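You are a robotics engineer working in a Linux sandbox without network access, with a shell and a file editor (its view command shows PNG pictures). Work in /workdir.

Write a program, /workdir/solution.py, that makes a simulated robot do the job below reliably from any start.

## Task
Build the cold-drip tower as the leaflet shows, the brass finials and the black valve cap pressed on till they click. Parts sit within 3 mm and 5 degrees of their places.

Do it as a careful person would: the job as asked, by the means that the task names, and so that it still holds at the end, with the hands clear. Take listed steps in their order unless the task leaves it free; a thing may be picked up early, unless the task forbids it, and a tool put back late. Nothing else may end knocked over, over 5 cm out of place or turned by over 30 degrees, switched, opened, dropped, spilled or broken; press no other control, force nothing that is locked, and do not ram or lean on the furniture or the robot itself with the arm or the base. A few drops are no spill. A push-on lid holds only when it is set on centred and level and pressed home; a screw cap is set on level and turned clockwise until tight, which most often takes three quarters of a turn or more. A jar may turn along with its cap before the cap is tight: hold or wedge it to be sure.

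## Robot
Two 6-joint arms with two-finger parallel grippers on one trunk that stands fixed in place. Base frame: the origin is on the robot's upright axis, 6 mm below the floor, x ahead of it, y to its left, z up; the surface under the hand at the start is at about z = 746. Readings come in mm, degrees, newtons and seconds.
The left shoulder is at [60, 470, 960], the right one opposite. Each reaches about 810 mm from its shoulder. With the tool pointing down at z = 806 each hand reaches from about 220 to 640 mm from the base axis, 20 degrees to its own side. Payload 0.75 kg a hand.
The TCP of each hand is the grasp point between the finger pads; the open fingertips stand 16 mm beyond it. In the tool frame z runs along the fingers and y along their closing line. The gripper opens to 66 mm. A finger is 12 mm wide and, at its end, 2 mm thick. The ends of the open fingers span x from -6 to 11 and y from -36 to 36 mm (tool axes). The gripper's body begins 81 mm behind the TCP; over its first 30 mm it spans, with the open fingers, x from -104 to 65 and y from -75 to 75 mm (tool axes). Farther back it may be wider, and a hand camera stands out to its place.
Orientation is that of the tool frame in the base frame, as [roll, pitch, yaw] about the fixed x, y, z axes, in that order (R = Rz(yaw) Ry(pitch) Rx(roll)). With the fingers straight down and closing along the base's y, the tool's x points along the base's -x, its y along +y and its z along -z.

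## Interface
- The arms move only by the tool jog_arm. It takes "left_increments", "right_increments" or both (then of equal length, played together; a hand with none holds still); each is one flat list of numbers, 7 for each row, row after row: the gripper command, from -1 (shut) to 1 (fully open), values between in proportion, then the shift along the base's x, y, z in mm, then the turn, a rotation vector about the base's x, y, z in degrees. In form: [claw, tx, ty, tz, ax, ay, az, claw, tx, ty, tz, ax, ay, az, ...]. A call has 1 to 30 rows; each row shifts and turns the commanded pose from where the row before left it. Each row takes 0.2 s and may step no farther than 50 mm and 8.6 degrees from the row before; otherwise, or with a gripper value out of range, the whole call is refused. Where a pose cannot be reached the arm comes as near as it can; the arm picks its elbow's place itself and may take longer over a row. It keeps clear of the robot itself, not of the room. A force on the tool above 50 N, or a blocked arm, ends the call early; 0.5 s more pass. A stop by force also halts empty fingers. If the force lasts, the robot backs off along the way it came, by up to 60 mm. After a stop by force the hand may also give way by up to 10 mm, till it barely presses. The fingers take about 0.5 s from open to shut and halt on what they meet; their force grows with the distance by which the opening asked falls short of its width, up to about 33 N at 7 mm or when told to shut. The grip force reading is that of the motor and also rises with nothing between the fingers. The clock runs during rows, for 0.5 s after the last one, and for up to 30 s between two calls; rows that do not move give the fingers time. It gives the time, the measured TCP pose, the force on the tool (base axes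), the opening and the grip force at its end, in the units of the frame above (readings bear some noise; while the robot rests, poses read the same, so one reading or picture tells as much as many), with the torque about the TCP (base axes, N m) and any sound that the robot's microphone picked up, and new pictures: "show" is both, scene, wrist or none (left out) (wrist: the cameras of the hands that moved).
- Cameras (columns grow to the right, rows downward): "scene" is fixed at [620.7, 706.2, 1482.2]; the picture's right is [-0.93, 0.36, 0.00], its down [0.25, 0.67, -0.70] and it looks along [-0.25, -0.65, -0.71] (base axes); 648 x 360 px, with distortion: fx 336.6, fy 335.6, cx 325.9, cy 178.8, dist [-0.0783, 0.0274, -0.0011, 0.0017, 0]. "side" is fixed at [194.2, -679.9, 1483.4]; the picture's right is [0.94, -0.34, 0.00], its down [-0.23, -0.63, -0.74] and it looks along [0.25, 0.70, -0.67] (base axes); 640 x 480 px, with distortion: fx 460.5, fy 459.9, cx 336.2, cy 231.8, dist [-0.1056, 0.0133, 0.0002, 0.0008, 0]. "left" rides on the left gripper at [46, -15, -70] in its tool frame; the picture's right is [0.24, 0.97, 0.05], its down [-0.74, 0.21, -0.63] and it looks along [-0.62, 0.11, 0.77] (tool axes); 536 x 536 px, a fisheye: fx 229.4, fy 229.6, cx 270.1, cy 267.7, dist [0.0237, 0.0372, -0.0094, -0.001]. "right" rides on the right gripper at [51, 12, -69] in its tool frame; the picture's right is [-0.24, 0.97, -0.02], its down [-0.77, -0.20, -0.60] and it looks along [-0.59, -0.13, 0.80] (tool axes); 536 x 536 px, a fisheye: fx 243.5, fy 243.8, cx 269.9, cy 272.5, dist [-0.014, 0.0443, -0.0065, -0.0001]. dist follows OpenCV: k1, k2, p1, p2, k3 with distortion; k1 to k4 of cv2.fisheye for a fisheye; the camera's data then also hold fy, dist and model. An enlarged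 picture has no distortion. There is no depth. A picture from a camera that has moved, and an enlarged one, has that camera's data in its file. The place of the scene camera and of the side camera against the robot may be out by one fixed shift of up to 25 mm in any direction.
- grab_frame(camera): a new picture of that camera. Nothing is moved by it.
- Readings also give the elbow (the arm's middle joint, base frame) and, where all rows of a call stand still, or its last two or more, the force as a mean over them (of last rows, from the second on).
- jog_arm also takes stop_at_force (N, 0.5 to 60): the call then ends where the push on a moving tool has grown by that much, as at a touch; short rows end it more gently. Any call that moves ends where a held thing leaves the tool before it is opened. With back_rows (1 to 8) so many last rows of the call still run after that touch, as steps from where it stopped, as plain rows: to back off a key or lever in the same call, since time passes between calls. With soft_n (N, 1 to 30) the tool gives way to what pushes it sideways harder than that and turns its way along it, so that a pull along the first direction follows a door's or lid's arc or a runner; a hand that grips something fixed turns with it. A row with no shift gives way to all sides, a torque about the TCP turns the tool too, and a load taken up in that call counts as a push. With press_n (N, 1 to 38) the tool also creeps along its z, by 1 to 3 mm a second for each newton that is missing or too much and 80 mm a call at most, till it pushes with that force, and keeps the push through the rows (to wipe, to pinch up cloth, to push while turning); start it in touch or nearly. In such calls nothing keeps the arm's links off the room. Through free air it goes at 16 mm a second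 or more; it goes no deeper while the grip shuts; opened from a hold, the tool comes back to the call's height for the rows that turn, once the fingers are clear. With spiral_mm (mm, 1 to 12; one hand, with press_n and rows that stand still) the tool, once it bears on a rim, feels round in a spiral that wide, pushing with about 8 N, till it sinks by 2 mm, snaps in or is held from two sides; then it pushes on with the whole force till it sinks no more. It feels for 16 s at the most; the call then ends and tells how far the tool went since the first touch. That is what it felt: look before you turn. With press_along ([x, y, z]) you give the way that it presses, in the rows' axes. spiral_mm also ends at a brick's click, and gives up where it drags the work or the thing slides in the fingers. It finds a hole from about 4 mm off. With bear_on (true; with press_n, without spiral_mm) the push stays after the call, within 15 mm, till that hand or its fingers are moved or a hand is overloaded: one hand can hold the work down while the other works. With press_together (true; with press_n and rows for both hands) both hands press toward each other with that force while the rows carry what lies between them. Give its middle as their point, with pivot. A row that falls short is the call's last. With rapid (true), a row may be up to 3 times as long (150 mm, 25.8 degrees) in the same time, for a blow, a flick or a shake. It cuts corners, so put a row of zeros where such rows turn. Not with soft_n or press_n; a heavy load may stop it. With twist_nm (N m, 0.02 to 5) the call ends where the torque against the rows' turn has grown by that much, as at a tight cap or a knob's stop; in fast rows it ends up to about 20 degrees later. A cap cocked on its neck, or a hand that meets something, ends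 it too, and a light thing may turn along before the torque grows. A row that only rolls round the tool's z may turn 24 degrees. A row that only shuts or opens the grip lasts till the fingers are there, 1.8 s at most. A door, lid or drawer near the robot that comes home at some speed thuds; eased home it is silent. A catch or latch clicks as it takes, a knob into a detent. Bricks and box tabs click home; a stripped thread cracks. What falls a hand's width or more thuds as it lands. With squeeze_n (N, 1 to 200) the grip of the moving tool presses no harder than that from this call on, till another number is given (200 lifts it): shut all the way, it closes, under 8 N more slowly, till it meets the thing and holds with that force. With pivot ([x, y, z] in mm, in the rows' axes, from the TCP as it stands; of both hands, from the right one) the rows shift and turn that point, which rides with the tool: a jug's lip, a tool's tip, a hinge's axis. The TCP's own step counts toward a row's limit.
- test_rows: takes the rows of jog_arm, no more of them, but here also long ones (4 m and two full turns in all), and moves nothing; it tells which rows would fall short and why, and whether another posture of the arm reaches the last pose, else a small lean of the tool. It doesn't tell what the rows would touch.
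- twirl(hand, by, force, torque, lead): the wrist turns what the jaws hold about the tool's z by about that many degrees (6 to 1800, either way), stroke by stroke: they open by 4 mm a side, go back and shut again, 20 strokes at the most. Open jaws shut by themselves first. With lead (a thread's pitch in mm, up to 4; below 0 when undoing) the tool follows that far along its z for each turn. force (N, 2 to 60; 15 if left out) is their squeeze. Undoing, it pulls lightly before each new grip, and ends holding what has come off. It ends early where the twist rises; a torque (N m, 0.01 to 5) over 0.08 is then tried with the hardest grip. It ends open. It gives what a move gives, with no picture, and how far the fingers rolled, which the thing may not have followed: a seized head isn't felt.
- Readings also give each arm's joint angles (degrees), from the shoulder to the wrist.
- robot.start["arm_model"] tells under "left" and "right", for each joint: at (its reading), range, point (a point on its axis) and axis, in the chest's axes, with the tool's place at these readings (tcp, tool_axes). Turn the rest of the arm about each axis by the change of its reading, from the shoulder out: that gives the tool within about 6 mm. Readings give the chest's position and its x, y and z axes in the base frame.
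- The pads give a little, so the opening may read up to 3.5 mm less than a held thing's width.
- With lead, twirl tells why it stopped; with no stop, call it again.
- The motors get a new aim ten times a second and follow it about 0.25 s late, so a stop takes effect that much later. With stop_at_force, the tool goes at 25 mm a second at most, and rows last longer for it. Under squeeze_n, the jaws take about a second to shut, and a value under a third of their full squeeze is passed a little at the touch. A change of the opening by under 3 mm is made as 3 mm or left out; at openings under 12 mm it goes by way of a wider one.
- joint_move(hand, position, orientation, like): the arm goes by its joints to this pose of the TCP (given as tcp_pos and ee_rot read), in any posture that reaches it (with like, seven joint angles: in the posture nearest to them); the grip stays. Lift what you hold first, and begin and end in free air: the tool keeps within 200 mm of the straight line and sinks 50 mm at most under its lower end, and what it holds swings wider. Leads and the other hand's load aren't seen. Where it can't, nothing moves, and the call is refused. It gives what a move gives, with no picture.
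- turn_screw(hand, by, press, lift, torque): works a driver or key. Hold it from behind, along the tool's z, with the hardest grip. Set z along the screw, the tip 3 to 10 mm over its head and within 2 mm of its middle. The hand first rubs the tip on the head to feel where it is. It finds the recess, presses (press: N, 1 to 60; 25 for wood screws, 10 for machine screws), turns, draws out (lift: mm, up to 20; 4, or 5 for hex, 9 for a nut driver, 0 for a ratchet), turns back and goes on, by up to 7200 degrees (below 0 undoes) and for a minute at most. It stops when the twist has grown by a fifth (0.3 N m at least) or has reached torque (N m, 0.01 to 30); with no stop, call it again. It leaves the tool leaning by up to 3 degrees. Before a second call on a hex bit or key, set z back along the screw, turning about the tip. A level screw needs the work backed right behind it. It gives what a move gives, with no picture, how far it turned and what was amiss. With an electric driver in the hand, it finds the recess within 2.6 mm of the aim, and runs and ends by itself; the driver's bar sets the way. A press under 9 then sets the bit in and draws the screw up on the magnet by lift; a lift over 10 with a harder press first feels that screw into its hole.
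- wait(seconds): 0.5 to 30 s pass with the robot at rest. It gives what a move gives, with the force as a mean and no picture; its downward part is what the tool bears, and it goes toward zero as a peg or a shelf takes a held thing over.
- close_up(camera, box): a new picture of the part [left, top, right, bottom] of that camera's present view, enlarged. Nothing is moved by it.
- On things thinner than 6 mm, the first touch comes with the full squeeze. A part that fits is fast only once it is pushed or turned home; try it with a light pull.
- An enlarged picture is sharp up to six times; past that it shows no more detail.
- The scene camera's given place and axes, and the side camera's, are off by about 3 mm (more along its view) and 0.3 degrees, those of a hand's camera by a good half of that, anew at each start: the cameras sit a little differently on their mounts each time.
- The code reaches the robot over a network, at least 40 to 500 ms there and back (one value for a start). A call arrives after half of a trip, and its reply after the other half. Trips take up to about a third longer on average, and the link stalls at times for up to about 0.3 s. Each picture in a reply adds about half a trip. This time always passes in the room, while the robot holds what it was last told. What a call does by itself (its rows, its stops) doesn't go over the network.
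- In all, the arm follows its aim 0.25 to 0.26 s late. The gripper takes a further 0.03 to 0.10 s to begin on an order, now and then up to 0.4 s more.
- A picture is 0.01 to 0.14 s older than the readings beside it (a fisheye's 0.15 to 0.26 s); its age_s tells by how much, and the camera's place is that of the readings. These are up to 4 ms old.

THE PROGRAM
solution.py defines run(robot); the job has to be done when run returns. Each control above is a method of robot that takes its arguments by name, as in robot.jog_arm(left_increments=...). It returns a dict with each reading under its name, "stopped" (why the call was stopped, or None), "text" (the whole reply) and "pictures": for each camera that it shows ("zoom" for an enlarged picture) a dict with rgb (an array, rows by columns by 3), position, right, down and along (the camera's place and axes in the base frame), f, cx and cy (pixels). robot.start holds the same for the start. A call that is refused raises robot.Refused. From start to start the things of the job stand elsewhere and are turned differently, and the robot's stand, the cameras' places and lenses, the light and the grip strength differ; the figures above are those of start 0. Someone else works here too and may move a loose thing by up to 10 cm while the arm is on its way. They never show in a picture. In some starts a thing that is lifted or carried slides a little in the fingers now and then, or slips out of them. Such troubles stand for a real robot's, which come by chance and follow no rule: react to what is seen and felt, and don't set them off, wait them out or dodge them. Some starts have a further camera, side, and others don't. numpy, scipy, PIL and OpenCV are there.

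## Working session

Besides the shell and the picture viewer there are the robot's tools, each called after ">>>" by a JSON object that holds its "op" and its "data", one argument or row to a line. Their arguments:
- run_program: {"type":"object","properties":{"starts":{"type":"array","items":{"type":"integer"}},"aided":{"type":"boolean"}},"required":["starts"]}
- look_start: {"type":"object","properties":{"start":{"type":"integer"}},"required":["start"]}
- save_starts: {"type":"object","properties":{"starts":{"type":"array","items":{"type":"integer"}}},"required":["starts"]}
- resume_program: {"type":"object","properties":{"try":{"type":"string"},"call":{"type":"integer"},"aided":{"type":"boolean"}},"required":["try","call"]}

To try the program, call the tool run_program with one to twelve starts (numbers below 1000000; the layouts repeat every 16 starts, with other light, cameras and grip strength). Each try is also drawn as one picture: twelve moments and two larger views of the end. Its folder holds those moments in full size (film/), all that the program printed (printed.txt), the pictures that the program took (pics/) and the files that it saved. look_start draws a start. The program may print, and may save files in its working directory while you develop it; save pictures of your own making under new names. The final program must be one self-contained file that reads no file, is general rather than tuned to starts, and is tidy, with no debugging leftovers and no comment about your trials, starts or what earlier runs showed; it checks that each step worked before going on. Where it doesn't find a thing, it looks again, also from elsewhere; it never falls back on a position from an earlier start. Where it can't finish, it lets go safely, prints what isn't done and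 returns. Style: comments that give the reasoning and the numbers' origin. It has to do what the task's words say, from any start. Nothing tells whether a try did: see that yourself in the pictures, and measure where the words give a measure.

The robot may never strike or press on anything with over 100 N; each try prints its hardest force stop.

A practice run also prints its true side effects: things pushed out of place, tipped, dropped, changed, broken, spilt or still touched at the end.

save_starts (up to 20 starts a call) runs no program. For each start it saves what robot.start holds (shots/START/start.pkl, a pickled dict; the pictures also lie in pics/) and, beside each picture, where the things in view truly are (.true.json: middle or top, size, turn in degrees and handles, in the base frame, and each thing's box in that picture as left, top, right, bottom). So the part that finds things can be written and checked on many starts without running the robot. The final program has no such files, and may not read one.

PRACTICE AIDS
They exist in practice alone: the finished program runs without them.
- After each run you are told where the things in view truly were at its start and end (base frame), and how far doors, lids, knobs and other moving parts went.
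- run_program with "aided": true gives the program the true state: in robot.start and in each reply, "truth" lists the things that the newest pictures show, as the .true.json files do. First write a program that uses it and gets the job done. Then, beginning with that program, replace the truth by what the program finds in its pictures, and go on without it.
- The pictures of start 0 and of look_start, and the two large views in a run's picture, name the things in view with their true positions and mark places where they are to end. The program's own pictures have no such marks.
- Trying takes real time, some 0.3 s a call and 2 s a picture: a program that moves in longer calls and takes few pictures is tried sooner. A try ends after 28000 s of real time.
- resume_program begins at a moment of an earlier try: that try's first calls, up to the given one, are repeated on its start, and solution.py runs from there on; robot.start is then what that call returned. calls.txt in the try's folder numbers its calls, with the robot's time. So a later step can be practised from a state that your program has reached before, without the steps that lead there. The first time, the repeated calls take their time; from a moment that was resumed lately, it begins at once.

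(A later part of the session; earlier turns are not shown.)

>>> {"op": "run_program", "data": {
  "starts": [33,34,36,37,38,40,41,42,43,44,46,47],
  "aided": true
}}

```text
start 33: the program ran to its end; ended at 579 s after 260 calls; force stops 0; side effects: none; picture: runs/022_start33/film.png
truly, at the start (base frame, mm): drip tower base middle [443.0, -42.0, 743.0], turned -90.0 degrees; dark post middle [606.0, 317.0, 799.0], turned 31.0 degrees; pale post middle [534.0, 323.0, 802.0], turned 133.0 degrees; dark post middle [603.0, 265.0, 799.0], turned -165.0 degrees; pale post middle [519.0, 261.0, 802.0], turned 168.0 degrees; dark post middle [599.0, 213.0, 799.0], turned -124.0 degrees; pale post middle [527.0, 208.0, 802.0], turned 27.0 degrees; tower shelf middle [438.0, 257.0, 761.0], turned -7.0 degrees; tower shelf middle [336.0, -388.0, 762.0], turned 81.0 degrees; drip carafe middle [501.0, -243.0, 783.0], turned -133.0 degrees; grounds cylinder middle [404.0, -237.0, 780.0], turned -154.0 degrees; drip sieve middle [596.0, 100.0, 773.0], turned 144.0 degrees; shower dish middle [338.0, -212.0, 755.0], turned -26.0 degrees; water tank middle [473.0, -390.0, 787.0], turned 150.0 degrees; valve stem middle [530.0, 174.0, 789.0], turned 46.0 degrees; tank lid middle [512.0, -499.0, 744.0], turned -178.0 degrees
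truly, at the end (base frame, mm): drip tower base middle [404.0, -14.0, 743.0], turned -92.0 degrees; dark post middle [356.0, -66.0, 804.0], turned -13.0 degrees; pale post middle [534.0, 323.0, 802.0], turned 133.0 degrees; dark post middle [451.0, -16.0, 804.0], turned 164.0 degrees; pale post middle [519.0, 261.0, 802.0], turned 168.0 degrees; dark post middle [360.0, 42.0, 804.0], turned -152.0 degrees; pale post middle [527.0, 208.0, 802.0], turned 27.0 degrees; tower shelf middle [405.0, -14.0, 849.0], turned -92.0 degrees; tower shelf middle [336.0, -388.0, 762.0], turned 81.0 degrees; drip carafe middle [387.0, -14.0, 787.0], turned -106.0 degrees; grounds cylinder middle [403.0, -237.0, 780.0], turned -153.0 degrees; drip sieve middle [596.0, 100.0, 773.0], turned 144.0 degrees; shower dish middle [338.0, -212.0, 755.0], turned -26.0 degrees; water tank middle [473.0, -390.0, 787.0], turned 150.0 degrees; valve stem middle [530.0, 174.0, 789.0], turned 46.0 degrees; tank lid middle [512.0, -499.0, 744.0], turned -178.0 degrees
TypeError("unsupported operand type(s) for +: 'function' and 'list'")
step 6 real 608

start 34: the program ran to its end; ended at 1122 s after 538 calls; force stops 0; side effects: none; picture: runs/022_start34/film.png
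truly, at the start (base frame, mm): drip tower base middle [520.0, 74.0, 748.0], turned -85.0 degrees; dark post middle [597.0, 465.0, 812.0], turned 163.0 degrees; pale post middle [545.0, 451.0, 815.0], turned 127.0 degrees; dark post middle [599.0, 406.0, 812.0], turned -108.0 degrees; pale post middle [535.0, 403.0, 815.0], turned -109.0 degrees; dark post middle [601.0, 347.0, 812.0], turned -23.0 degrees; pale post middle [533.0, 366.0, 815.0], turned -100.0 degrees; tower shelf middle [400.0, 387.0, 770.0], turned -88.0 degrees; tower shelf middle [402.0, -259.0, 770.0], turned -95.0 degrees; drip carafe middle [571.0, -214.0, 794.0], turned 136.0 degrees; grounds cylinder middle [456.0, -82.0, 790.0], turned 98.0 degrees; drip sieve middle [588.0, 260.0, 783.0], turned 18.0 degrees; shower dish middle [610.0, -317.0, 762.0], turned -27.0 degrees; water tank middle [574.0, -104.0, 798.0], turned -66.0 degrees; valve stem middle [528.0, 296.0, 800.0], turned 76.0 degrees; tank lid middle [336.0, -128.0, 761.0], turned -130.0 degrees
truly, at the end (base frame, mm): drip tower base middle [412.0, 75.0, 748.0], turned -84.0 degrees; dark post middle [465.0, 80.0, 817.0], turned 122.0 degrees; pale post middle [465.0, 80.0, 936.0], turned 94.0 degrees; dark post middle [366.0, 9.0, 817.0], turned -159.0 degrees; pale post middle [353.0, 131.0, 936.0], turned -119.0 degrees; dark post middle [353.0, 131.0, 817.0], turned -59.0 degrees; pale post middle [366.0, 9.0, 936.0], turned -144.0 degrees; tower shelf middle [412.0, 75.0, 868.0], turned -84.0 degrees; tower shelf middle [412.0, 75.0, 980.0], turned -84.0 degrees; drip carafe middle [395.0, 74.0, 798.0], turned 168.0 degrees; grounds cylinder middle [395.0, 74.0, 893.0], turned 112.0 degrees; drip sieve middle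 [395.0, 74.0, 891.0], turned -11.0 degrees; shower dish middle [395.0, 74.0, 934.0], turned 17.0 degrees; water tank middle [503.0, -118.0, 798.0], turned -66.0 degrees; valve stem middle [528.0, 296.0, 800.0], turned 76.0 degrees; tank lid middle [336.0, -128.0, 761.0], turned -130.0 degrees
TypeError("unsupported operand type(s) for +: 'function' and 'list'")
step 15 real 1452

start 36: the program ran to its end; ended at 124 s after 59 calls; force stops 0; side effects: none; picture: runs/022_start36/film.png
truly, at the start (base frame, mm): drip tower base middle [591.0, -47.0, 755.0], turned -106.0 degrees; dark post middle [681.0, 353.0, 817.0], turned 53.0 degrees; pale post middle [600.0, 359.0, 819.0], turned -22.0 degrees; dark post middle [678.0, 296.0, 817.0], turned -66.0 degrees; pale post middle [592.0, 310.0, 819.0], turned -46.0 degrees; dark post middle [675.0, 239.0, 817.0], turned 58.0 degrees; pale post middle [606.0, 255.0, 819.0], turned 66.0 degrees; tower shelf middle [457.0, 292.0, 776.0], turned -154.0 degrees; tower shelf middle [399.0, -352.0, 776.0], turned 22.0 degrees; drip carafe middle [589.0, -204.0, 799.0], turned 143.0 degrees; grounds cylinder middle [469.0, -210.0, 795.0], turned 94.0 degrees; drip sieve middle [671.0, 132.0, 788.0], turned -81.0 degrees; shower dish middle [373.0, -173.0, 768.0], turned -165.0 degrees; water tank middle [591.0, -313.0, 803.0], turned 45.0 degrees; valve stem middle [600.0, 197.0, 805.0], turned -133.0 degrees; tank lid middle [598.0, -413.0, 767.0], turned 115.0 degrees
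truly, at the end (base frame, mm): drip tower base middle [532.0, -48.0, 755.0], turned -107.0 degrees; dark post middle [681.0, 353.0, 817.0], turned 53.0 degrees; pale post middle [600.0, 359.0, 819.0], turned -22.0 degrees; dark post middle [678.0, 296.0, 817.0], turned -66.0 degrees; pale post middle [592.0, 310.0, 819.0], turned -46.0 degrees; dark post middle [675.0, 239.0, 817.0], turned 58.0 degrees; pale post middle [606.0, 255.0, 819.0], turned 66.0 degrees; tower shelf middle [457.0, 292.0, 776.0], turned -154.0 degrees; tower shelf middle [399.0, -352.0, 776.0], turned 22.0 degrees; drip carafe middle [589.0, -204.0, 799.0], turned 143.0 degrees; grounds cylinder middle [469.0, -210.0, 795.0], turned 94.0 degrees; drip sieve middle [671.0, 132.0, 788.0], turned -81.0 degrees; shower dish middle [373.0, -173.0, 768.0], turned -165.0 degrees; water tank middle [591.0, -313.0, 803.0], turned 45.0 degrees; valve stem middle [600.0, 197.0, 805.0], turned -133.0 degrees; tank lid middle [598.0, -413.0, 767.0], turned 115.0 degrees
TypeError("unsupported operand type(s) for +: 'function' and 'list'")
step 0 real 258

start 37: the program ran to its end; ended at 1097 s after 495 calls; force stops 0; side effects: none; picture: runs/022_start37/film.png
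truly, at the start (base frame, mm): drip tower base middle [467.0, -9.0, 762.0], turned -71.0 degrees; dark post middle [533.0, 367.0, 823.0], turned -117.0 degrees; pale post middle [467.0, 338.0, 825.0], turned -44.0 degrees; dark post middle [544.0, 313.0, 823.0], turned 16.0 degrees; pale post middle [477.0, 286.0, 825.0], turned -99.0 degrees; dark post middle [556.0, 258.0, 823.0], turned 9.0 degrees; pale post middle [479.0, 250.0, 825.0], turned 142.0 degrees; tower shelf middle [378.0, 278.0, 781.0], turned -166.0 degrees; tower shelf middle [383.0, -340.0, 783.0], turned -90.0 degrees; drip carafe middle [564.0, -179.0, 805.0], turned -131.0 degrees; grounds cylinder middle [469.0, -183.0, 801.0], turned -97.0 degrees; drip sieve middle [566.0, 167.0, 795.0], turned 16.0 degrees; shower dish middle [358.0, -165.0, 775.0], turned 127.0 degrees; water tank middle [535.0, -293.0, 809.0], turned -7.0 degrees; valve stem middle [496.0, 199.0, 812.0], turned -156.0 degrees; tank lid middle [553.0, -499.0, 758.0], turned -51.0 degrees
truly, at the end (base frame, mm): drip tower base middle [418.0, -10.0, 762.0], turned -72.0 degrees; dark post middle [353.0, 31.0, 827.0], turned -158.0 degrees; pale post middle [466.0, 5.0, 940.0], turned -85.0 degrees; dark post middle [388.0, -80.0, 827.0], turned -47.0 degrees; pale post middle [353.0, 31.0, 940.0], turned -120.0 degrees; dark post middle [466.0, 5.0, 827.0], turned -26.0 degrees; pale post middle [388.0, -80.0, 940.0], turned 111.0 degrees; tower shelf middle [399.0, -31.0, 875.0], turned 168.0 degrees; tower shelf middle [418.0, -10.0, 982.0], turned -73.0 degrees; drip carafe middle [402.0, -14.0, 809.0], turned -108.0 degrees; grounds cylinder middle [401.0, -15.0, 900.0], turned -81.0 degrees; drip sieve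 middle [402.0, -15.0, 897.0], turned 29.0 degrees; shower dish middle [402.0, -15.0, 938.0], turned 132.0 degrees; water tank middle [535.0, -293.0, 809.0], turned -7.0 degrees; valve stem middle [496.0, 199.0, 812.0], turned -156.0 degrees; tank lid middle [553.0, -499.0, 758.0], turned -51.0 degrees
TypeError("unsupported operand type(s) for +: 'function' and 'list'")
step 13 real 1296

start 38: the program ran to its end; ended at 137 s after 56 calls; force stops 0; side effects: none; picture: runs/022_start38/film.png
truly, at the start (base frame, mm): drip tower base middle [494.0, -70.0, 751.0], turned -116.0 degrees; dark post middle [701.0, 340.0, 814.0], turned 19.0 degrees; pale post middle [618.0, 354.0, 816.0], turned -115.0 degrees; dark post middle [687.0, 284.0, 814.0], turned -89.0 degrees; pale post middle [616.0, 286.0, 816.0], turned -175.0 degrees; dark post middle [674.0, 228.0, 814.0], turned -118.0 degrees; pale post middle [597.0, 258.0, 816.0], turned 36.0 degrees; tower shelf middle [486.0, 312.0, 773.0], turned -98.0 degrees; tower shelf middle [326.0, -379.0, 773.0], turned 138.0 degrees; drip carafe middle [522.0, -272.0, 796.0], turned 46.0 degrees; grounds cylinder middle [432.0, -246.0, 792.0], turned -170.0 degrees; drip sieve middle [619.0, 134.0, 785.0], turned -116.0 degrees; shower dish middle [356.0, -162.0, 764.0], turned 118.0 degrees; water tank middle [517.0, -376.0, 799.0], turned -6.0 degrees; valve stem middle [591.0, 199.0, 802.0], turned 160.0 degrees; tank lid middle [432.0, -489.0, 764.0], turned 14.0 degrees
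truly, at the end (base frame, mm): drip tower base middle [494.0, -70.0, 751.0], turned -116.0 degrees; dark post middle [701.0, 340.0, 814.0], turned 19.0 degrees; pale post middle [618.0, 354.0, 816.0], turned -115.0 degrees; dark post middle [687.0, 284.0, 814.0], turned -89.0 degrees; pale post middle [616.0, 286.0, 816.0], turned -175.0 degrees; dark post middle [674.0, 228.0, 814.0], turned -118.0 degrees; pale post middle [597.0, 258.0, 816.0], turned 36.0 degrees; tower shelf middle [486.0, 312.0, 773.0], turned -98.0 degrees; tower shelf middle [326.0, -379.0, 773.0], turned 138.0 degrees; drip carafe middle [522.0, -272.0, 796.0], turned 46.0 degrees; grounds cylinder middle [432.0, -246.0, 792.0], turned -170.0 degrees; drip sieve middle [619.0, 134.0, 785.0], turned -116.0 degrees; shower dish middle [356.0, -162.0, 764.0], turned 118.0 degrees; water tank middle [517.0, -376.0, 799.0], turned -6.0 degrees; valve stem middle [591.0, 199.0, 802.0], turned 160.0 degrees; tank lid middle [432.0, -489.0, 764.0], turned 14.0 degrees
TypeError("unsupported operand type(s) for +: 'function' and 'list'")
step 0 real 257

start 40: the program ran to its end; ended at 1410 s after 797 calls; force stops 0; side effects: none; picture: runs/022_start40/film.png
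truly, at the start (base frame, mm): drip tower base middle [477.0, 97.0, 743.0], turned -79.0 degrees; dark post middle [519.0, 470.0, 801.0], turned -25.0 degrees; pale post middle [445.0, 482.0, 804.0], turned 95.0 degrees; dark post middle [517.0, 416.0, 801.0], turned -138.0 degrees; pale post middle [450.0, 433.0, 804.0], turned 87.0 degrees; dark post middle [516.0, 362.0, 801.0], turned -32.0 degrees; pale post middle [471.0, 339.0, 804.0], turned -17.0 degrees; tower shelf middle [352.0, 397.0, 763.0], turned -88.0 degrees; tower shelf middle [354.0, -227.0, 763.0], turned -92.0 degrees; drip carafe middle [507.0, -74.0, 785.0], turned 147.0 degrees; grounds cylinder middle [424.0, -100.0, 781.0], turned 16.0 degrees; drip sieve middle [499.0, 243.0, 774.0], turned -65.0 degrees; shower dish middle [342.0, -97.0, 755.0], turned 99.0 degrees; water tank middle [527.0, -189.0, 788.0], turned -133.0 degrees; valve stem middle [446.0, 320.0, 791.0], turned 76.0 degrees; tank lid middle [403.0, -368.0, 739.0], turned -100.0 degrees
truly, at the end (base frame, mm): drip tower base middle [357.0, 76.0, 743.0], turned -78.0 degrees; dark post middle [322.0, 11.0, 806.0], turned -94.0 degrees; pale post middle [405.0, 86.0, 914.0], turned 49.0 degrees; dark post middle [405.0, 86.0, 806.0], turned -177.0 degrees; pale post middle [299.0, 120.0, 914.0], turned 37.0 degrees; dark post middle [298.0, 120.0, 806.0], turned -75.0 degrees; pale post middle [322.0, 10.0, 914.0], turned -81.0 degrees; tower shelf middle [358.0, 76.0, 852.0], turned -78.0 degrees; tower shelf middle [358.0, 75.0, 955.0], turned -78.0 degrees; drip carafe middle [341.0, 72.0, 789.0], turned 168.0 degrees; grounds cylinder middle [342.0, 72.0, 875.0], turned 33.0 degrees; drip sieve middle [341.0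, 71.0, 873.0], turned -96.0 degrees; shower dish middle [342.0, 72.0, 913.0], turned 108.0 degrees; water tank middle [343.0, 72.0, 989.0], turned -92.0 degrees; valve stem middle [343.0, 71.0, 1007.0], turned 44.0 degrees; tank lid middle [343.0, 72.0, 1033.0], turned -52.0 degrees
[]
step 19 real 2180

start 41: the program ran to its end; ended at 100 s after 48 calls; force stops 0; side effects: none; picture: runs/022_start41/film.png
truly, at the start (base frame, mm): drip tower base middle [563.0, 156.0, 749.0], turned -59.0 degrees; dark post middle [587.0, 539.0, 807.0], turned -23.0 degrees; pale post middle [525.0, 545.0, 810.0], turned 112.0 degrees; dark post middle [594.0, 486.0, 807.0], turned -49.0 degrees; pale post middle [557.0, 472.0, 810.0], turned -175.0 degrees; dark post middle [602.0, 432.0, 807.0], turned 93.0 degrees; pale post middle [563.0, 406.0, 810.0], turned 55.0 degrees; tower shelf middle [414.0, 434.0, 769.0], turned -168.0 degrees; tower shelf middle [506.0, -209.0, 769.0], turned -65.0 degrees; drip carafe middle [684.0, -168.0, 791.0], turned 106.0 degrees; grounds cylinder middle [557.0, -80.0, 787.0], turned 55.0 degrees; drip sieve middle [606.0, 355.0, 781.0], turned -82.0 degrees; shower dish middle [658.0, -289.0, 761.0], turned -105.0 degrees; water tank middle [640.0, -71.0, 794.0], turned -20.0 degrees; valve stem middle [540.0, 379.0, 797.0], turned 145.0 degrees; tank lid middle [469.0, -96.0, 761.0], turned 84.0 degrees
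truly, at the end (base frame, mm): drip tower base middle [563.0, 156.0, 749.0], turned -59.0 degrees; dark post middle [587.0, 539.0, 807.0], turned -23.0 degrees; pale post middle [525.0, 545.0, 810.0], turned 112.0 degrees; dark post middle [594.0, 486.0, 807.0], turned -49.0 degrees; pale post middle [557.0, 472.0, 810.0], turned -175.0 degrees; dark post middle [602.0, 432.0, 807.0], turned 93.0 degrees; pale post middle [563.0, 406.0, 810.0], turned 55.0 degrees; tower shelf middle [414.0, 434.0, 769.0], turned -168.0 degrees; tower shelf middle [506.0, -209.0, 769.0], turned -65.0 degrees; drip carafe middle [684.0, -168.0, 791.0], turned 106.0 degrees; grounds cylinder middle [557.0, -80.0, 787.0], turned 55.0 degrees; drip sieve middle [606.0, 355.0, 781.0], turned -82.0 degrees; shower dish middle [658.0, -289.0, 761.0], turned -105.0 degrees; water tank middle [640.0, -71.0, 794.0], turned -20.0 degrees; valve stem middle [540.0, 379.0, 797.0], turned 145.0 degrees; tank lid middle [469.0, -96.0, 761.0], turned 84.0 degrees
TypeError("unsupported operand type(s) for +: 'function' and 'list'")
step 0 real 253

start 42: the program ran to its end; ended at 2376 s after 1474 calls; force stops 0; side effects: none; picture: runs/022_start42/film.png
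truly, at the start (base frame, mm): drip tower base middle [515.0, -5.0, 748.0], turned -77.0 degrees; dark post middle [678.0, 383.0, 812.0], turned -59.0 degrees; pale post middle [603.0, 412.0, 815.0], turned 88.0 degrees; dark post middle [675.0, 324.0, 812.0], turned -14.0 degrees; pale post middle [615.0, 299.0, 815.0], turned 153.0 degrees; dark post middle [672.0, 265.0, 812.0], turned 20.0 degrees; pale post middle [586.0, 255.0, 815.0], turned 112.0 degrees; tower shelf middle [488.0, 327.0, 771.0], turned -49.0 degrees; tower shelf middle [448.0, -348.0, 771.0], turned -82.0 degrees; drip carafe middle [615.0, -293.0, 794.0], turned -108.0 degrees; grounds cylinder middle [489.0, -161.0, 790.0], turned -119.0 degrees; drip sieve middle [666.0, 174.0, 783.0], turned 112.0 degrees; shower dish middle [568.0, -398.0, 762.0], turned 30.0 degrees; water tank middle [597.0, -154.0, 798.0], turned 60.0 degrees; valve stem middle [594.0, 221.0, 801.0], turned -130.0 degrees; tank lid middle [391.0, -175.0, 761.0], turned -171.0 degrees
truly, at the end (base frame, mm): drip tower base middle [471.0, 22.0, 748.0], turned -75.0 degrees; dark post middle [522.0, 36.0, 817.0], turned -114.0 degrees; pale post middle [523.0, 36.0, 936.0], turned 42.0 degrees; dark post middle [436.0, -51.0, 817.0], turned -65.0 degrees; pale post middle [405.0, 67.0, 936.0], turned 130.0 degrees; dark post middle [404.0, 67.0, 817.0], turned -2.0 degrees; pale post middle [436.0, -51.0, 936.0], turned 80.0 degrees; tower shelf middle [471.0, 22.0, 868.0], turned -75.0 degrees; tower shelf middle [471.0, 22.0, 981.0], turned -75.0 degrees; drip carafe middle [454.0, 17.0, 798.0], turned -75.0 degrees; grounds cylinder middle [453.0, 18.0, 894.0], turned -102.0 degrees; drip sieve middle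 [453.0, 19.0, 891.0], turned 59.0 degrees; shower dish middle [453.0, 19.0, 934.0], turned 73.0 degrees; water tank middle [454.0, 19.0, 1019.0], turned 80.0 degrees; valve stem middle [454.0, 19.0, 1037.0], turned 176.0 degrees; tank lid middle [454.0, 19.0, 1067.0], turned -160.0 degrees
['cap (it does not go in)']
step 19 real 4906

start 43: the program ran to its end; ended at 442 s after 213 calls; force stops 0; side effects: none; picture: runs/022_start43/film.png
truly, at the start (base frame, mm): drip tower base middle [593.0, 38.0, 751.0], turned -119.0 degrees; dark post middle [635.0, 429.0, 812.0], turned 61.0 degrees; pale post middle [579.0, 412.0, 815.0], turned -81.0 degrees; dark post middle [636.0, 374.0, 812.0], turned 113.0 degrees; pale post middle [579.0, 351.0, 815.0], turned -77.0 degrees; dark post middle [637.0, 318.0, 812.0], turned 84.0 degrees; pale post middle [581.0, 294.0, 815.0], turned -35.0 degrees; tower shelf middle [451.0, 380.0, 773.0], turned -10.0 degrees; tower shelf middle [413.0, -264.0, 773.0], turned -55.0 degrees; drip carafe middle [603.0, -156.0, 795.0], turned -153.0 degrees; grounds cylinder middle [490.0, -138.0, 791.0], turned -92.0 degrees; drip sieve middle [618.0, 238.0, 784.0], turned -31.0 degrees; shower dish middle [583.0, -360.0, 764.0], turned 14.0 degrees; water tank middle [575.0, -240.0, 798.0], turned -118.0 degrees; valve stem middle [567.0, 271.0, 801.0], turned 169.0 degrees; tank lid middle [399.0, -135.0, 764.0], turned 169.0 degrees
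truly, at the end (base frame, mm): drip tower base middle [466.0, 12.0, 751.0], turned -118.0 degrees; dark post middle [511.0, -12.0, 817.0], turned 12.0 degrees; pale post middle [579.0, 412.0, 815.0], turned -81.0 degrees; dark post middle [450.0, 86.0, 817.0], turned 77.0 degrees; pale post middle [579.0, 351.0, 815.0], turned -77.0 degrees; dark post middle [395.0, -16.0, 817.0], turned 31.0 degrees; pale post middle [581.0, 294.0, 815.0], turned -35.0 degrees; tower shelf middle [449.0, 379.0, 773.0], turned -7.0 degrees; tower shelf middle [413.0, -264.0, 773.0], turned -55.0 degrees; drip carafe middle [452.0, 20.0, 799.0], turned -132.0 degrees; grounds cylinder middle [490.0, -138.0, 791.0], turned -92.0 degrees; drip sieve middle [618.0, 238.0, 784.0], turned -31.0 degrees; shower dish middle [583.0, -360.0, 764.0], turned 14.0 degrees; water tank middle [575.0, -240.0, 798.0], turned -118.0 degrees; valve stem middle [567.0, 271.0, 801.0], turned 169.0 degrees; tank lid middle [399.0, -135.0, 764.0], turned 169.0 degrees
TypeError("unsupported operand type(s) for +: 'function' and 'list'")
step 5 real 566

start 44: the program ran to its end; ended at 52 s after 28 calls; force stops 0; side effects: none; picture: runs/022_start44/film.png
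truly, at the start (base frame, mm): drip tower base middle [522.0, -82.0, 752.0], turned -8.0 degrees; dark post middle [611.0, 282.0, 812.0], turned 110.0 degrees; pale post middle [566.0, 285.0, 814.0], turned 111.0 degrees; dark post middle [611.0, 227.0, 812.0], turned -89.0 degrees; pale post middle [532.0, 236.0, 814.0], turned 22.0 degrees; dark post middle [611.0, 172.0, 812.0], turned 46.0 degrees; pale post middle [565.0, 152.0, 814.0], turned 84.0 degrees; tower shelf middle [436.0, 234.0, 773.0], turned -88.0 degrees; tower shelf middle [361.0, -442.0, 773.0], turned -132.0 degrees; drip carafe middle [572.0, -270.0, 795.0], turned -107.0 degrees; grounds cylinder middle [440.0, -280.0, 791.0], turned -33.0 degrees; drip sieve middle [595.0, 97.0, 784.0], turned 37.0 degrees; shower dish middle [310.0, -246.0, 765.0], turned -26.0 degrees; water tank middle [532.0, -406.0, 798.0], turned 61.0 degrees; valve stem middle [541.0, 127.0, 801.0], turned -114.0 degrees; tank lid middle [549.0, -487.0, 764.0], turned -165.0 degrees
truly, at the end (base frame, mm): drip tower base middle [522.0, -82.0, 752.0], turned -8.0 degrees; dark post middle [611.0, 282.0, 812.0], turned 110.0 degrees; pale post middle [566.0, 285.0, 814.0], turned 111.0 degrees; dark post middle [611.0, 227.0, 812.0], turned -89.0 degrees; pale post middle [532.0, 236.0, 814.0], turned 22.0 degrees; dark post middle [611.0, 172.0, 812.0], turned 46.0 degrees; pale post middle [565.0, 152.0, 814.0], turned 84.0 degrees; tower shelf middle [436.0, 234.0, 773.0], turned -88.0 degrees; tower shelf middle [361.0, -442.0, 773.0], turned -132.0 degrees; drip carafe middle [572.0, -270.0, 795.0], turned -107.0 degrees; grounds cylinder middle [440.0, -280.0, 791.0], turned -33.0 degrees; drip sieve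 middle [595.0, 97.0, 784.0], turned 37.0 degrees; shower dish middle [310.0, -246.0, 765.0], turned -26.0 degrees; water tank middle [532.0, -406.0, 798.0], turned 61.0 degrees; valve stem middle [541.0, 127.0, 801.0], turned -114.0 degrees; tank lid middle [549.0, -487.0, 764.0], turned -165.0 degrees
TypeError("'<' not supported between instances of 'float' and 'NoneType'")
step 0 real 78

start 46: the program ran to its end; ended at 167 s after 75 calls; force stops 0; side effects: none; picture: runs/022_start46/film.png
truly, at the start (base frame, mm): drip tower base middle [515.0, -5.0, 750.0], turned -122.0 degrees; dark post middle [612.0, 381.0, 811.0], turned 91.0 degrees; pale post middle [566.0, 392.0, 814.0], turned -158.0 degrees; dark post middle [602.0, 326.0, 811.0], turned -121.0 degrees; pale post middle [548.0, 355.0, 814.0], turned -113.0 degrees; dark post middle [592.0, 270.0, 811.0], turned 54.0 degrees; pale post middle [544.0, 260.0, 814.0], turned 32.0 degrees; tower shelf middle [413.0, 350.0, 771.0], turned -101.0 degrees; tower shelf middle [339.0, -312.0, 771.0], turned -95.0 degrees; drip carafe middle [543.0, -197.0, 794.0], turned 3.0 degrees; grounds cylinder middle [427.0, -182.0, 790.0], turned 127.0 degrees; drip sieve middle [576.0, 165.0, 783.0], turned 159.0 degrees; shower dish middle [333.0, -150.0, 763.0], turned -138.0 degrees; water tank middle [531.0, -286.0, 797.0], turned 117.0 degrees; valve stem middle [513.0, 238.0, 800.0], turned 175.0 degrees; tank lid middle [456.0, -465.0, 746.0], turned -115.0 degrees
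truly, at the end (base frame, mm): drip tower base middle [415.0, 3.0, 750.0], turned -124.0 degrees; dark post middle [612.0, 381.0, 811.0], turned 91.0 degrees; pale post middle [566.0, 392.0, 814.0], turned -158.0 degrees; dark post middle [602.0, 326.0, 811.0], turned -121.0 degrees; pale post middle [548.0, 355.0, 814.0], turned -113.0 degrees; dark post middle [592.0, 270.0, 811.0], turned 54.0 degrees; pale post middle [544.0, 260.0, 814.0], turned 32.0 degrees; tower shelf middle [413.0, 350.0, 771.0], turned -101.0 degrees; tower shelf middle [339.0, -312.0, 771.0], turned -95.0 degrees; drip carafe middle [511.0, -175.0, 794.0], turned 4.0 degrees; grounds cylinder middle [427.0, -182.0, 790.0], turned 127.0 degrees; drip sieve middle [576.0, 165.0, 783.0], turned 159.0 degrees; shower dish middle [333.0, -150.0, 763.0], turned -138.0 degrees; water tank middle [531.0, -286.0, 797.0], turned 117.0 degrees; valve stem middle [513.0, 238.0, 800.0], turned 175.0 degrees; tank lid middle [456.0, -465.0, 746.0], turned -115.0 degrees
TypeError("unsupported operand type(s) for +: 'function' and 'list'")
step 1 real 271

start 47: the program ran to its end; ended at 182 s after 88 calls; force stops 0; side effects: none; picture: runs/022_start47/film.png
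truly, at the start (base frame, mm): drip tower base middle [445.0, 23.0, 749.0], turned 110.0 degrees; dark post middle [569.0, 476.0, 805.0], turned 43.0 degrees; pale post middle [504.0, 479.0, 807.0], turned 138.0 degrees; dark post middle [580.0, 426.0, 805.0], turned -83.0 degrees; pale post middle [496.0, 408.0, 807.0], turned -100.0 degrees; dark post middle [591.0, 375.0, 805.0], turned 67.0 degrees; pale post middle [544.0, 347.0, 807.0], turned -32.0 degrees; tower shelf middle [423.0, 368.0, 769.0], turned -76.0 degrees; tower shelf middle [450.0, -258.0, 769.0], turned -67.0 degrees; drip carafe middle [654.0, -263.0, 789.0], turned 120.0 degrees; grounds cylinder middle [534.0, -109.0, 785.0], turned -32.0 degrees; drip sieve middle [610.0, 274.0, 779.0], turned -107.0 degrees; shower dish middle [597.0, -310.0, 761.0], turned -38.0 degrees; water tank middle [614.0, -112.0, 792.0], turned 159.0 degrees; valve stem middle [536.0, 320.0, 795.0], turned -97.0 degrees; tank lid middle [413.0, -142.0, 761.0], turned 28.0 degrees
truly, at the end (base frame, mm): drip tower base middle [445.0, 23.0, 749.0], turned 110.0 degrees; dark post middle [569.0, 476.0, 805.0], turned 43.0 degrees; pale post middle [504.0, 479.0, 807.0], turned 138.0 degrees; dark post middle [580.0, 426.0, 805.0], turned -83.0 degrees; pale post middle [496.0, 408.0, 807.0], turned -100.0 degrees; dark post middle [591.0, 375.0, 805.0], turned 67.0 degrees; pale post middle [544.0, 347.0, 807.0], turned -32.0 degrees; tower shelf middle [423.0, 368.0, 769.0], turned -76.0 degrees; tower shelf middle [450.0, -258.0, 769.0], turned -67.0 degrees; drip carafe middle [458.0, 28.0, 793.0], turned 152.0 degrees; grounds cylinder middle [534.0, -108.0, 785.0], turned -32.0 degrees; drip sieve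 middle [610.0, 274.0, 779.0], turned -107.0 degrees; shower dish middle [597.0, -310.0, 761.0], turned -38.0 degrees; water tank middle [614.0, -112.0, 792.0], turned 159.0 degrees; valve stem middle [536.0, 320.0, 795.0], turned -97.0 degrees; tank lid middle [413.0, -142.0, 761.0], turned 28.0 degrees
TypeError("unsupported operand type(s) for +: 'function' and 'list'")
step 2 real 298
```

```bash
cd /workdir && ls && wc -l src/*.py && cat dev/rec.py
```

```text
dev
out
pics
runs
shots
solution.py
src
src_020
src_021
start0
   190 src/a_geom.py
   278 src/b_shapes.py
   170 src/c_belief.py
   253 src/d_vision.py
   357 src/e_kit.py
   148 src/f_arm.py
   336 src/g_plan.py
   503 src/h_job.py
  2235 total

# ---- dev recorder
import pickle as _pickle, time as _time, traceback as _tb, os as _os
np.set_printoptions(precision=1,suppress=True,linewidth=200)
_ARM=('aim','command','claw','ways','bias','mount')
class _Rec:
    def __init__(s,robot):
        s._r=robot; s.start=robot.start; s.Refused=robot.Refused; s.log=[('start',{},s._strip(robot.start),0)]; s.real=0; s.n=0; s.state=None; s.step=s.ref=0; s.t0=_time.time(); s.drop=None
        if RESUME:
            s.state=_pickle.loads(RESUME); s.now=robot.start; s.start=s.state['start']; s.n=s.state['done']
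            for p in s.start['pictures'].values(): p['rgb']=np.zeros((536,536,3),np.uint8)
    def _strip(s,r):
        r=dict(r); r['pictures']={k:{a:(b if a!='rgb' else 0) for a,b in p.items()} for k,p in r.get('pictures',{}).items()}
        return r
    def note(s,tag,data): s.log.append(('note',tag,data,0))
    def look(s,job,view,shown,seen):
        im=np.clip(view.colour[:,:,::-1],0,255).astype(np.uint8); t=[]
        for part,m,T0 in shown:
            if m.count>=12:
                P,_=m.edges(m.T); s.note('match',(part.kind,m.T,P,m.quality,m.share,part.holder is view.arm))
                for p in view.lens.project(apply(m.T,P)): cv2.circle(im,tuple((p*16).astype(int).tolist()),14,(0,255,0) if part in seen else (0,0,255),-1,cv2.LINE_AA,4)
            t.append('%s q%d s%d u%d d%.1f'%(part.kind[:4],100*m.quality,100*m.share,getattr(m,'surprise',0),np.linalg.norm((m.T-m.expected)[:3,3]))+('' if part in seen else '!')+'W'*hasattr(m,'wide'))
        cv2.imwrite('v%04d.jpg'%s.n,im,[cv2.IMWRITE_JPEG_QUALITY,85]); print('   #%d'%s.n,view.arm.side[0],', '.join(t),file=s.f)
    def offer(s,T,p,m,l): s.ev=getattr(s,'ev',[])+['%d'%(100*l[0]/max(l[1],1))]
    def identified(s,job,part,views,T):
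        print('   offer',T[:3,3],T[:3,2],*getattr(s,'ev',[])); s.ev=[]; n=s.n
        for i,v in enumerate(views):
            s.n=n-len(views)+1+i
            if part.found: s.look(job,v,[(part,job.kit.match(v,part),T)],[part])
            else: cv2.imwrite('v%04d.jpg'%s.n,np.clip(v.colour[:,:,::-1],0,255).astype(np.uint8))
        if part.found: print('  found',part.frame().T[:3,3],part.frame().T[:3,2])
    def search(s,job,part,place,views): s.dump(job,'S%d'%s.n,part=job.kit.parts.index(part),place=place,count=len(views))
    def mark(s,job,part):
        i=job.kit.parts.index(part); print('== step',i,'call',s.n); s.step=i; s.dump(job,i); s.job=job
        if i==0: s.rng=np.random.default_rng(int(abs(sum(s.start['left_tcp_pos']))*10)+SEED); s.first=s.rng.choice([1,1,5,5,9,12])
        s.drop=s.rng.uniform(60,330) if DROP and i and i>=s.first and s.rng.random()<DROP*(.5 if 'post' in part.kind or part.kind=='finial' else 1) else None
        if i>=STOP or _time.time()-s.t0>4200: raise SystemExit
    def dump(s,job,i,**k):
        K=job.kit; ps=K.parts+K.trays
        _pickle.dump(dict(**k,n=s.n,done=s.n-s.ref,start=s._strip(s.start),x=job.belief.x,P=job.belief.P,parts=[(p.found,p.link.anchor,p.holder is K.base) for p in ps],arms=[{k:getattr(a,k) for k in _ARM} for a in job.arms]),open('state%s.pkl'%i,'wb'))
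    def resume(s,job):
        d=s.state
        if d:
            K=job.kit
            for a,v in zip(job.arms,d['arms']):
                a.__dict__.update(v)
                a.note(s._r.wait(seconds=0.5)); s.n+=1
            job.belief.x,job.belief.P=d['x'],d['P']
            for p,(f,a,h) in zip(K.parts+K.trays,d['parts']): p.found,p.link.anchor,p.holder=f,a,K.base if h else None
        return job
    def __getattr__(s,n):
        f=getattr(s._r,n)
        def g(**k):
            a=[a for a in s.job.arms if a.held and a.side+'_increments' in k] if s.drop else []
            if a:
                key=a[0].side+'_increments'; R=np.reshape(k[key],(-1,7)); d=np.cumsum(np.linalg.norm(R[:,1:4],axis=1))
                if d[-1]>s.drop and np.linalg.norm(R[:,1:4],axis=1).max()>7:
                    j=min(np.argmax(d>s.drop),24); R=np.vstack([R[:j+3],np.zeros((3,7))]); R[j:,0]=min(1,(a[0].opening+8)/33-1); s.drop=None
                    g(**{key:R.ravel().tolist()}); r=g(**{key:[-1,0,0,0,0,0,0]*4}); a[0].note(r); print('DROPPED'); raise Trouble('dropped')
                s.drop=max(s.drop-d[-1],1)
            s.n+=1; t=0
            try: r=f(**k)
            except s.Refused as e: s.ref+=1; s.log.append((n,k,dict(pictures={},text=str(e)),0)); print('  refused',s.n,str(e)[:80]); raise
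            s.log.append((n,k,s._strip(r),t)); return r
        return g
_run=run; _print=print
def print(*a,file=None):
    _print(*a,file=REC.f,flush=True)
def run(robot):
    global REC
    REC=R=_Rec(robot); t=_time.time(); R.f=open('trace.txt','w')
    try: _run(R)
    except SystemExit: pass
    except Exception as e: print(_tb.format_exc()[-600:]); _print(repr(e)[:90])
    finally:
        _pickle.dump(R.log,open('log.pkl','wb')); _print('step',getattr(R,'step',0),'real %.0f'%(_time.time()-t)); R.f.close()
```

```bash
cd /workdir && ls runs* tries* 2>/dev/null | head -50
```

```text
runs:
002_start0
004_start0
005_start0
005_start16
005_start32
005_start48
006_start0
007_start4
008_start14
008_start5
009_start0
009_start5
010_start0
010_start1
010_start10
010_start11
010_start12
010_start13
010_start14
010_start15
010_start2
010_start3
010_start4
010_start5
010_start6
010_start7
010_start8
010_start9
011_start12
011_start13
011_start14
011_start15
012_start10
012_start3
012_start4
013_start28
013_start4
014_start3
014_start4
015_start4
016_start0
016_start10
016_start13
016_start2
016_start4
016_start5
017_start0
017_start10
017_start13
```

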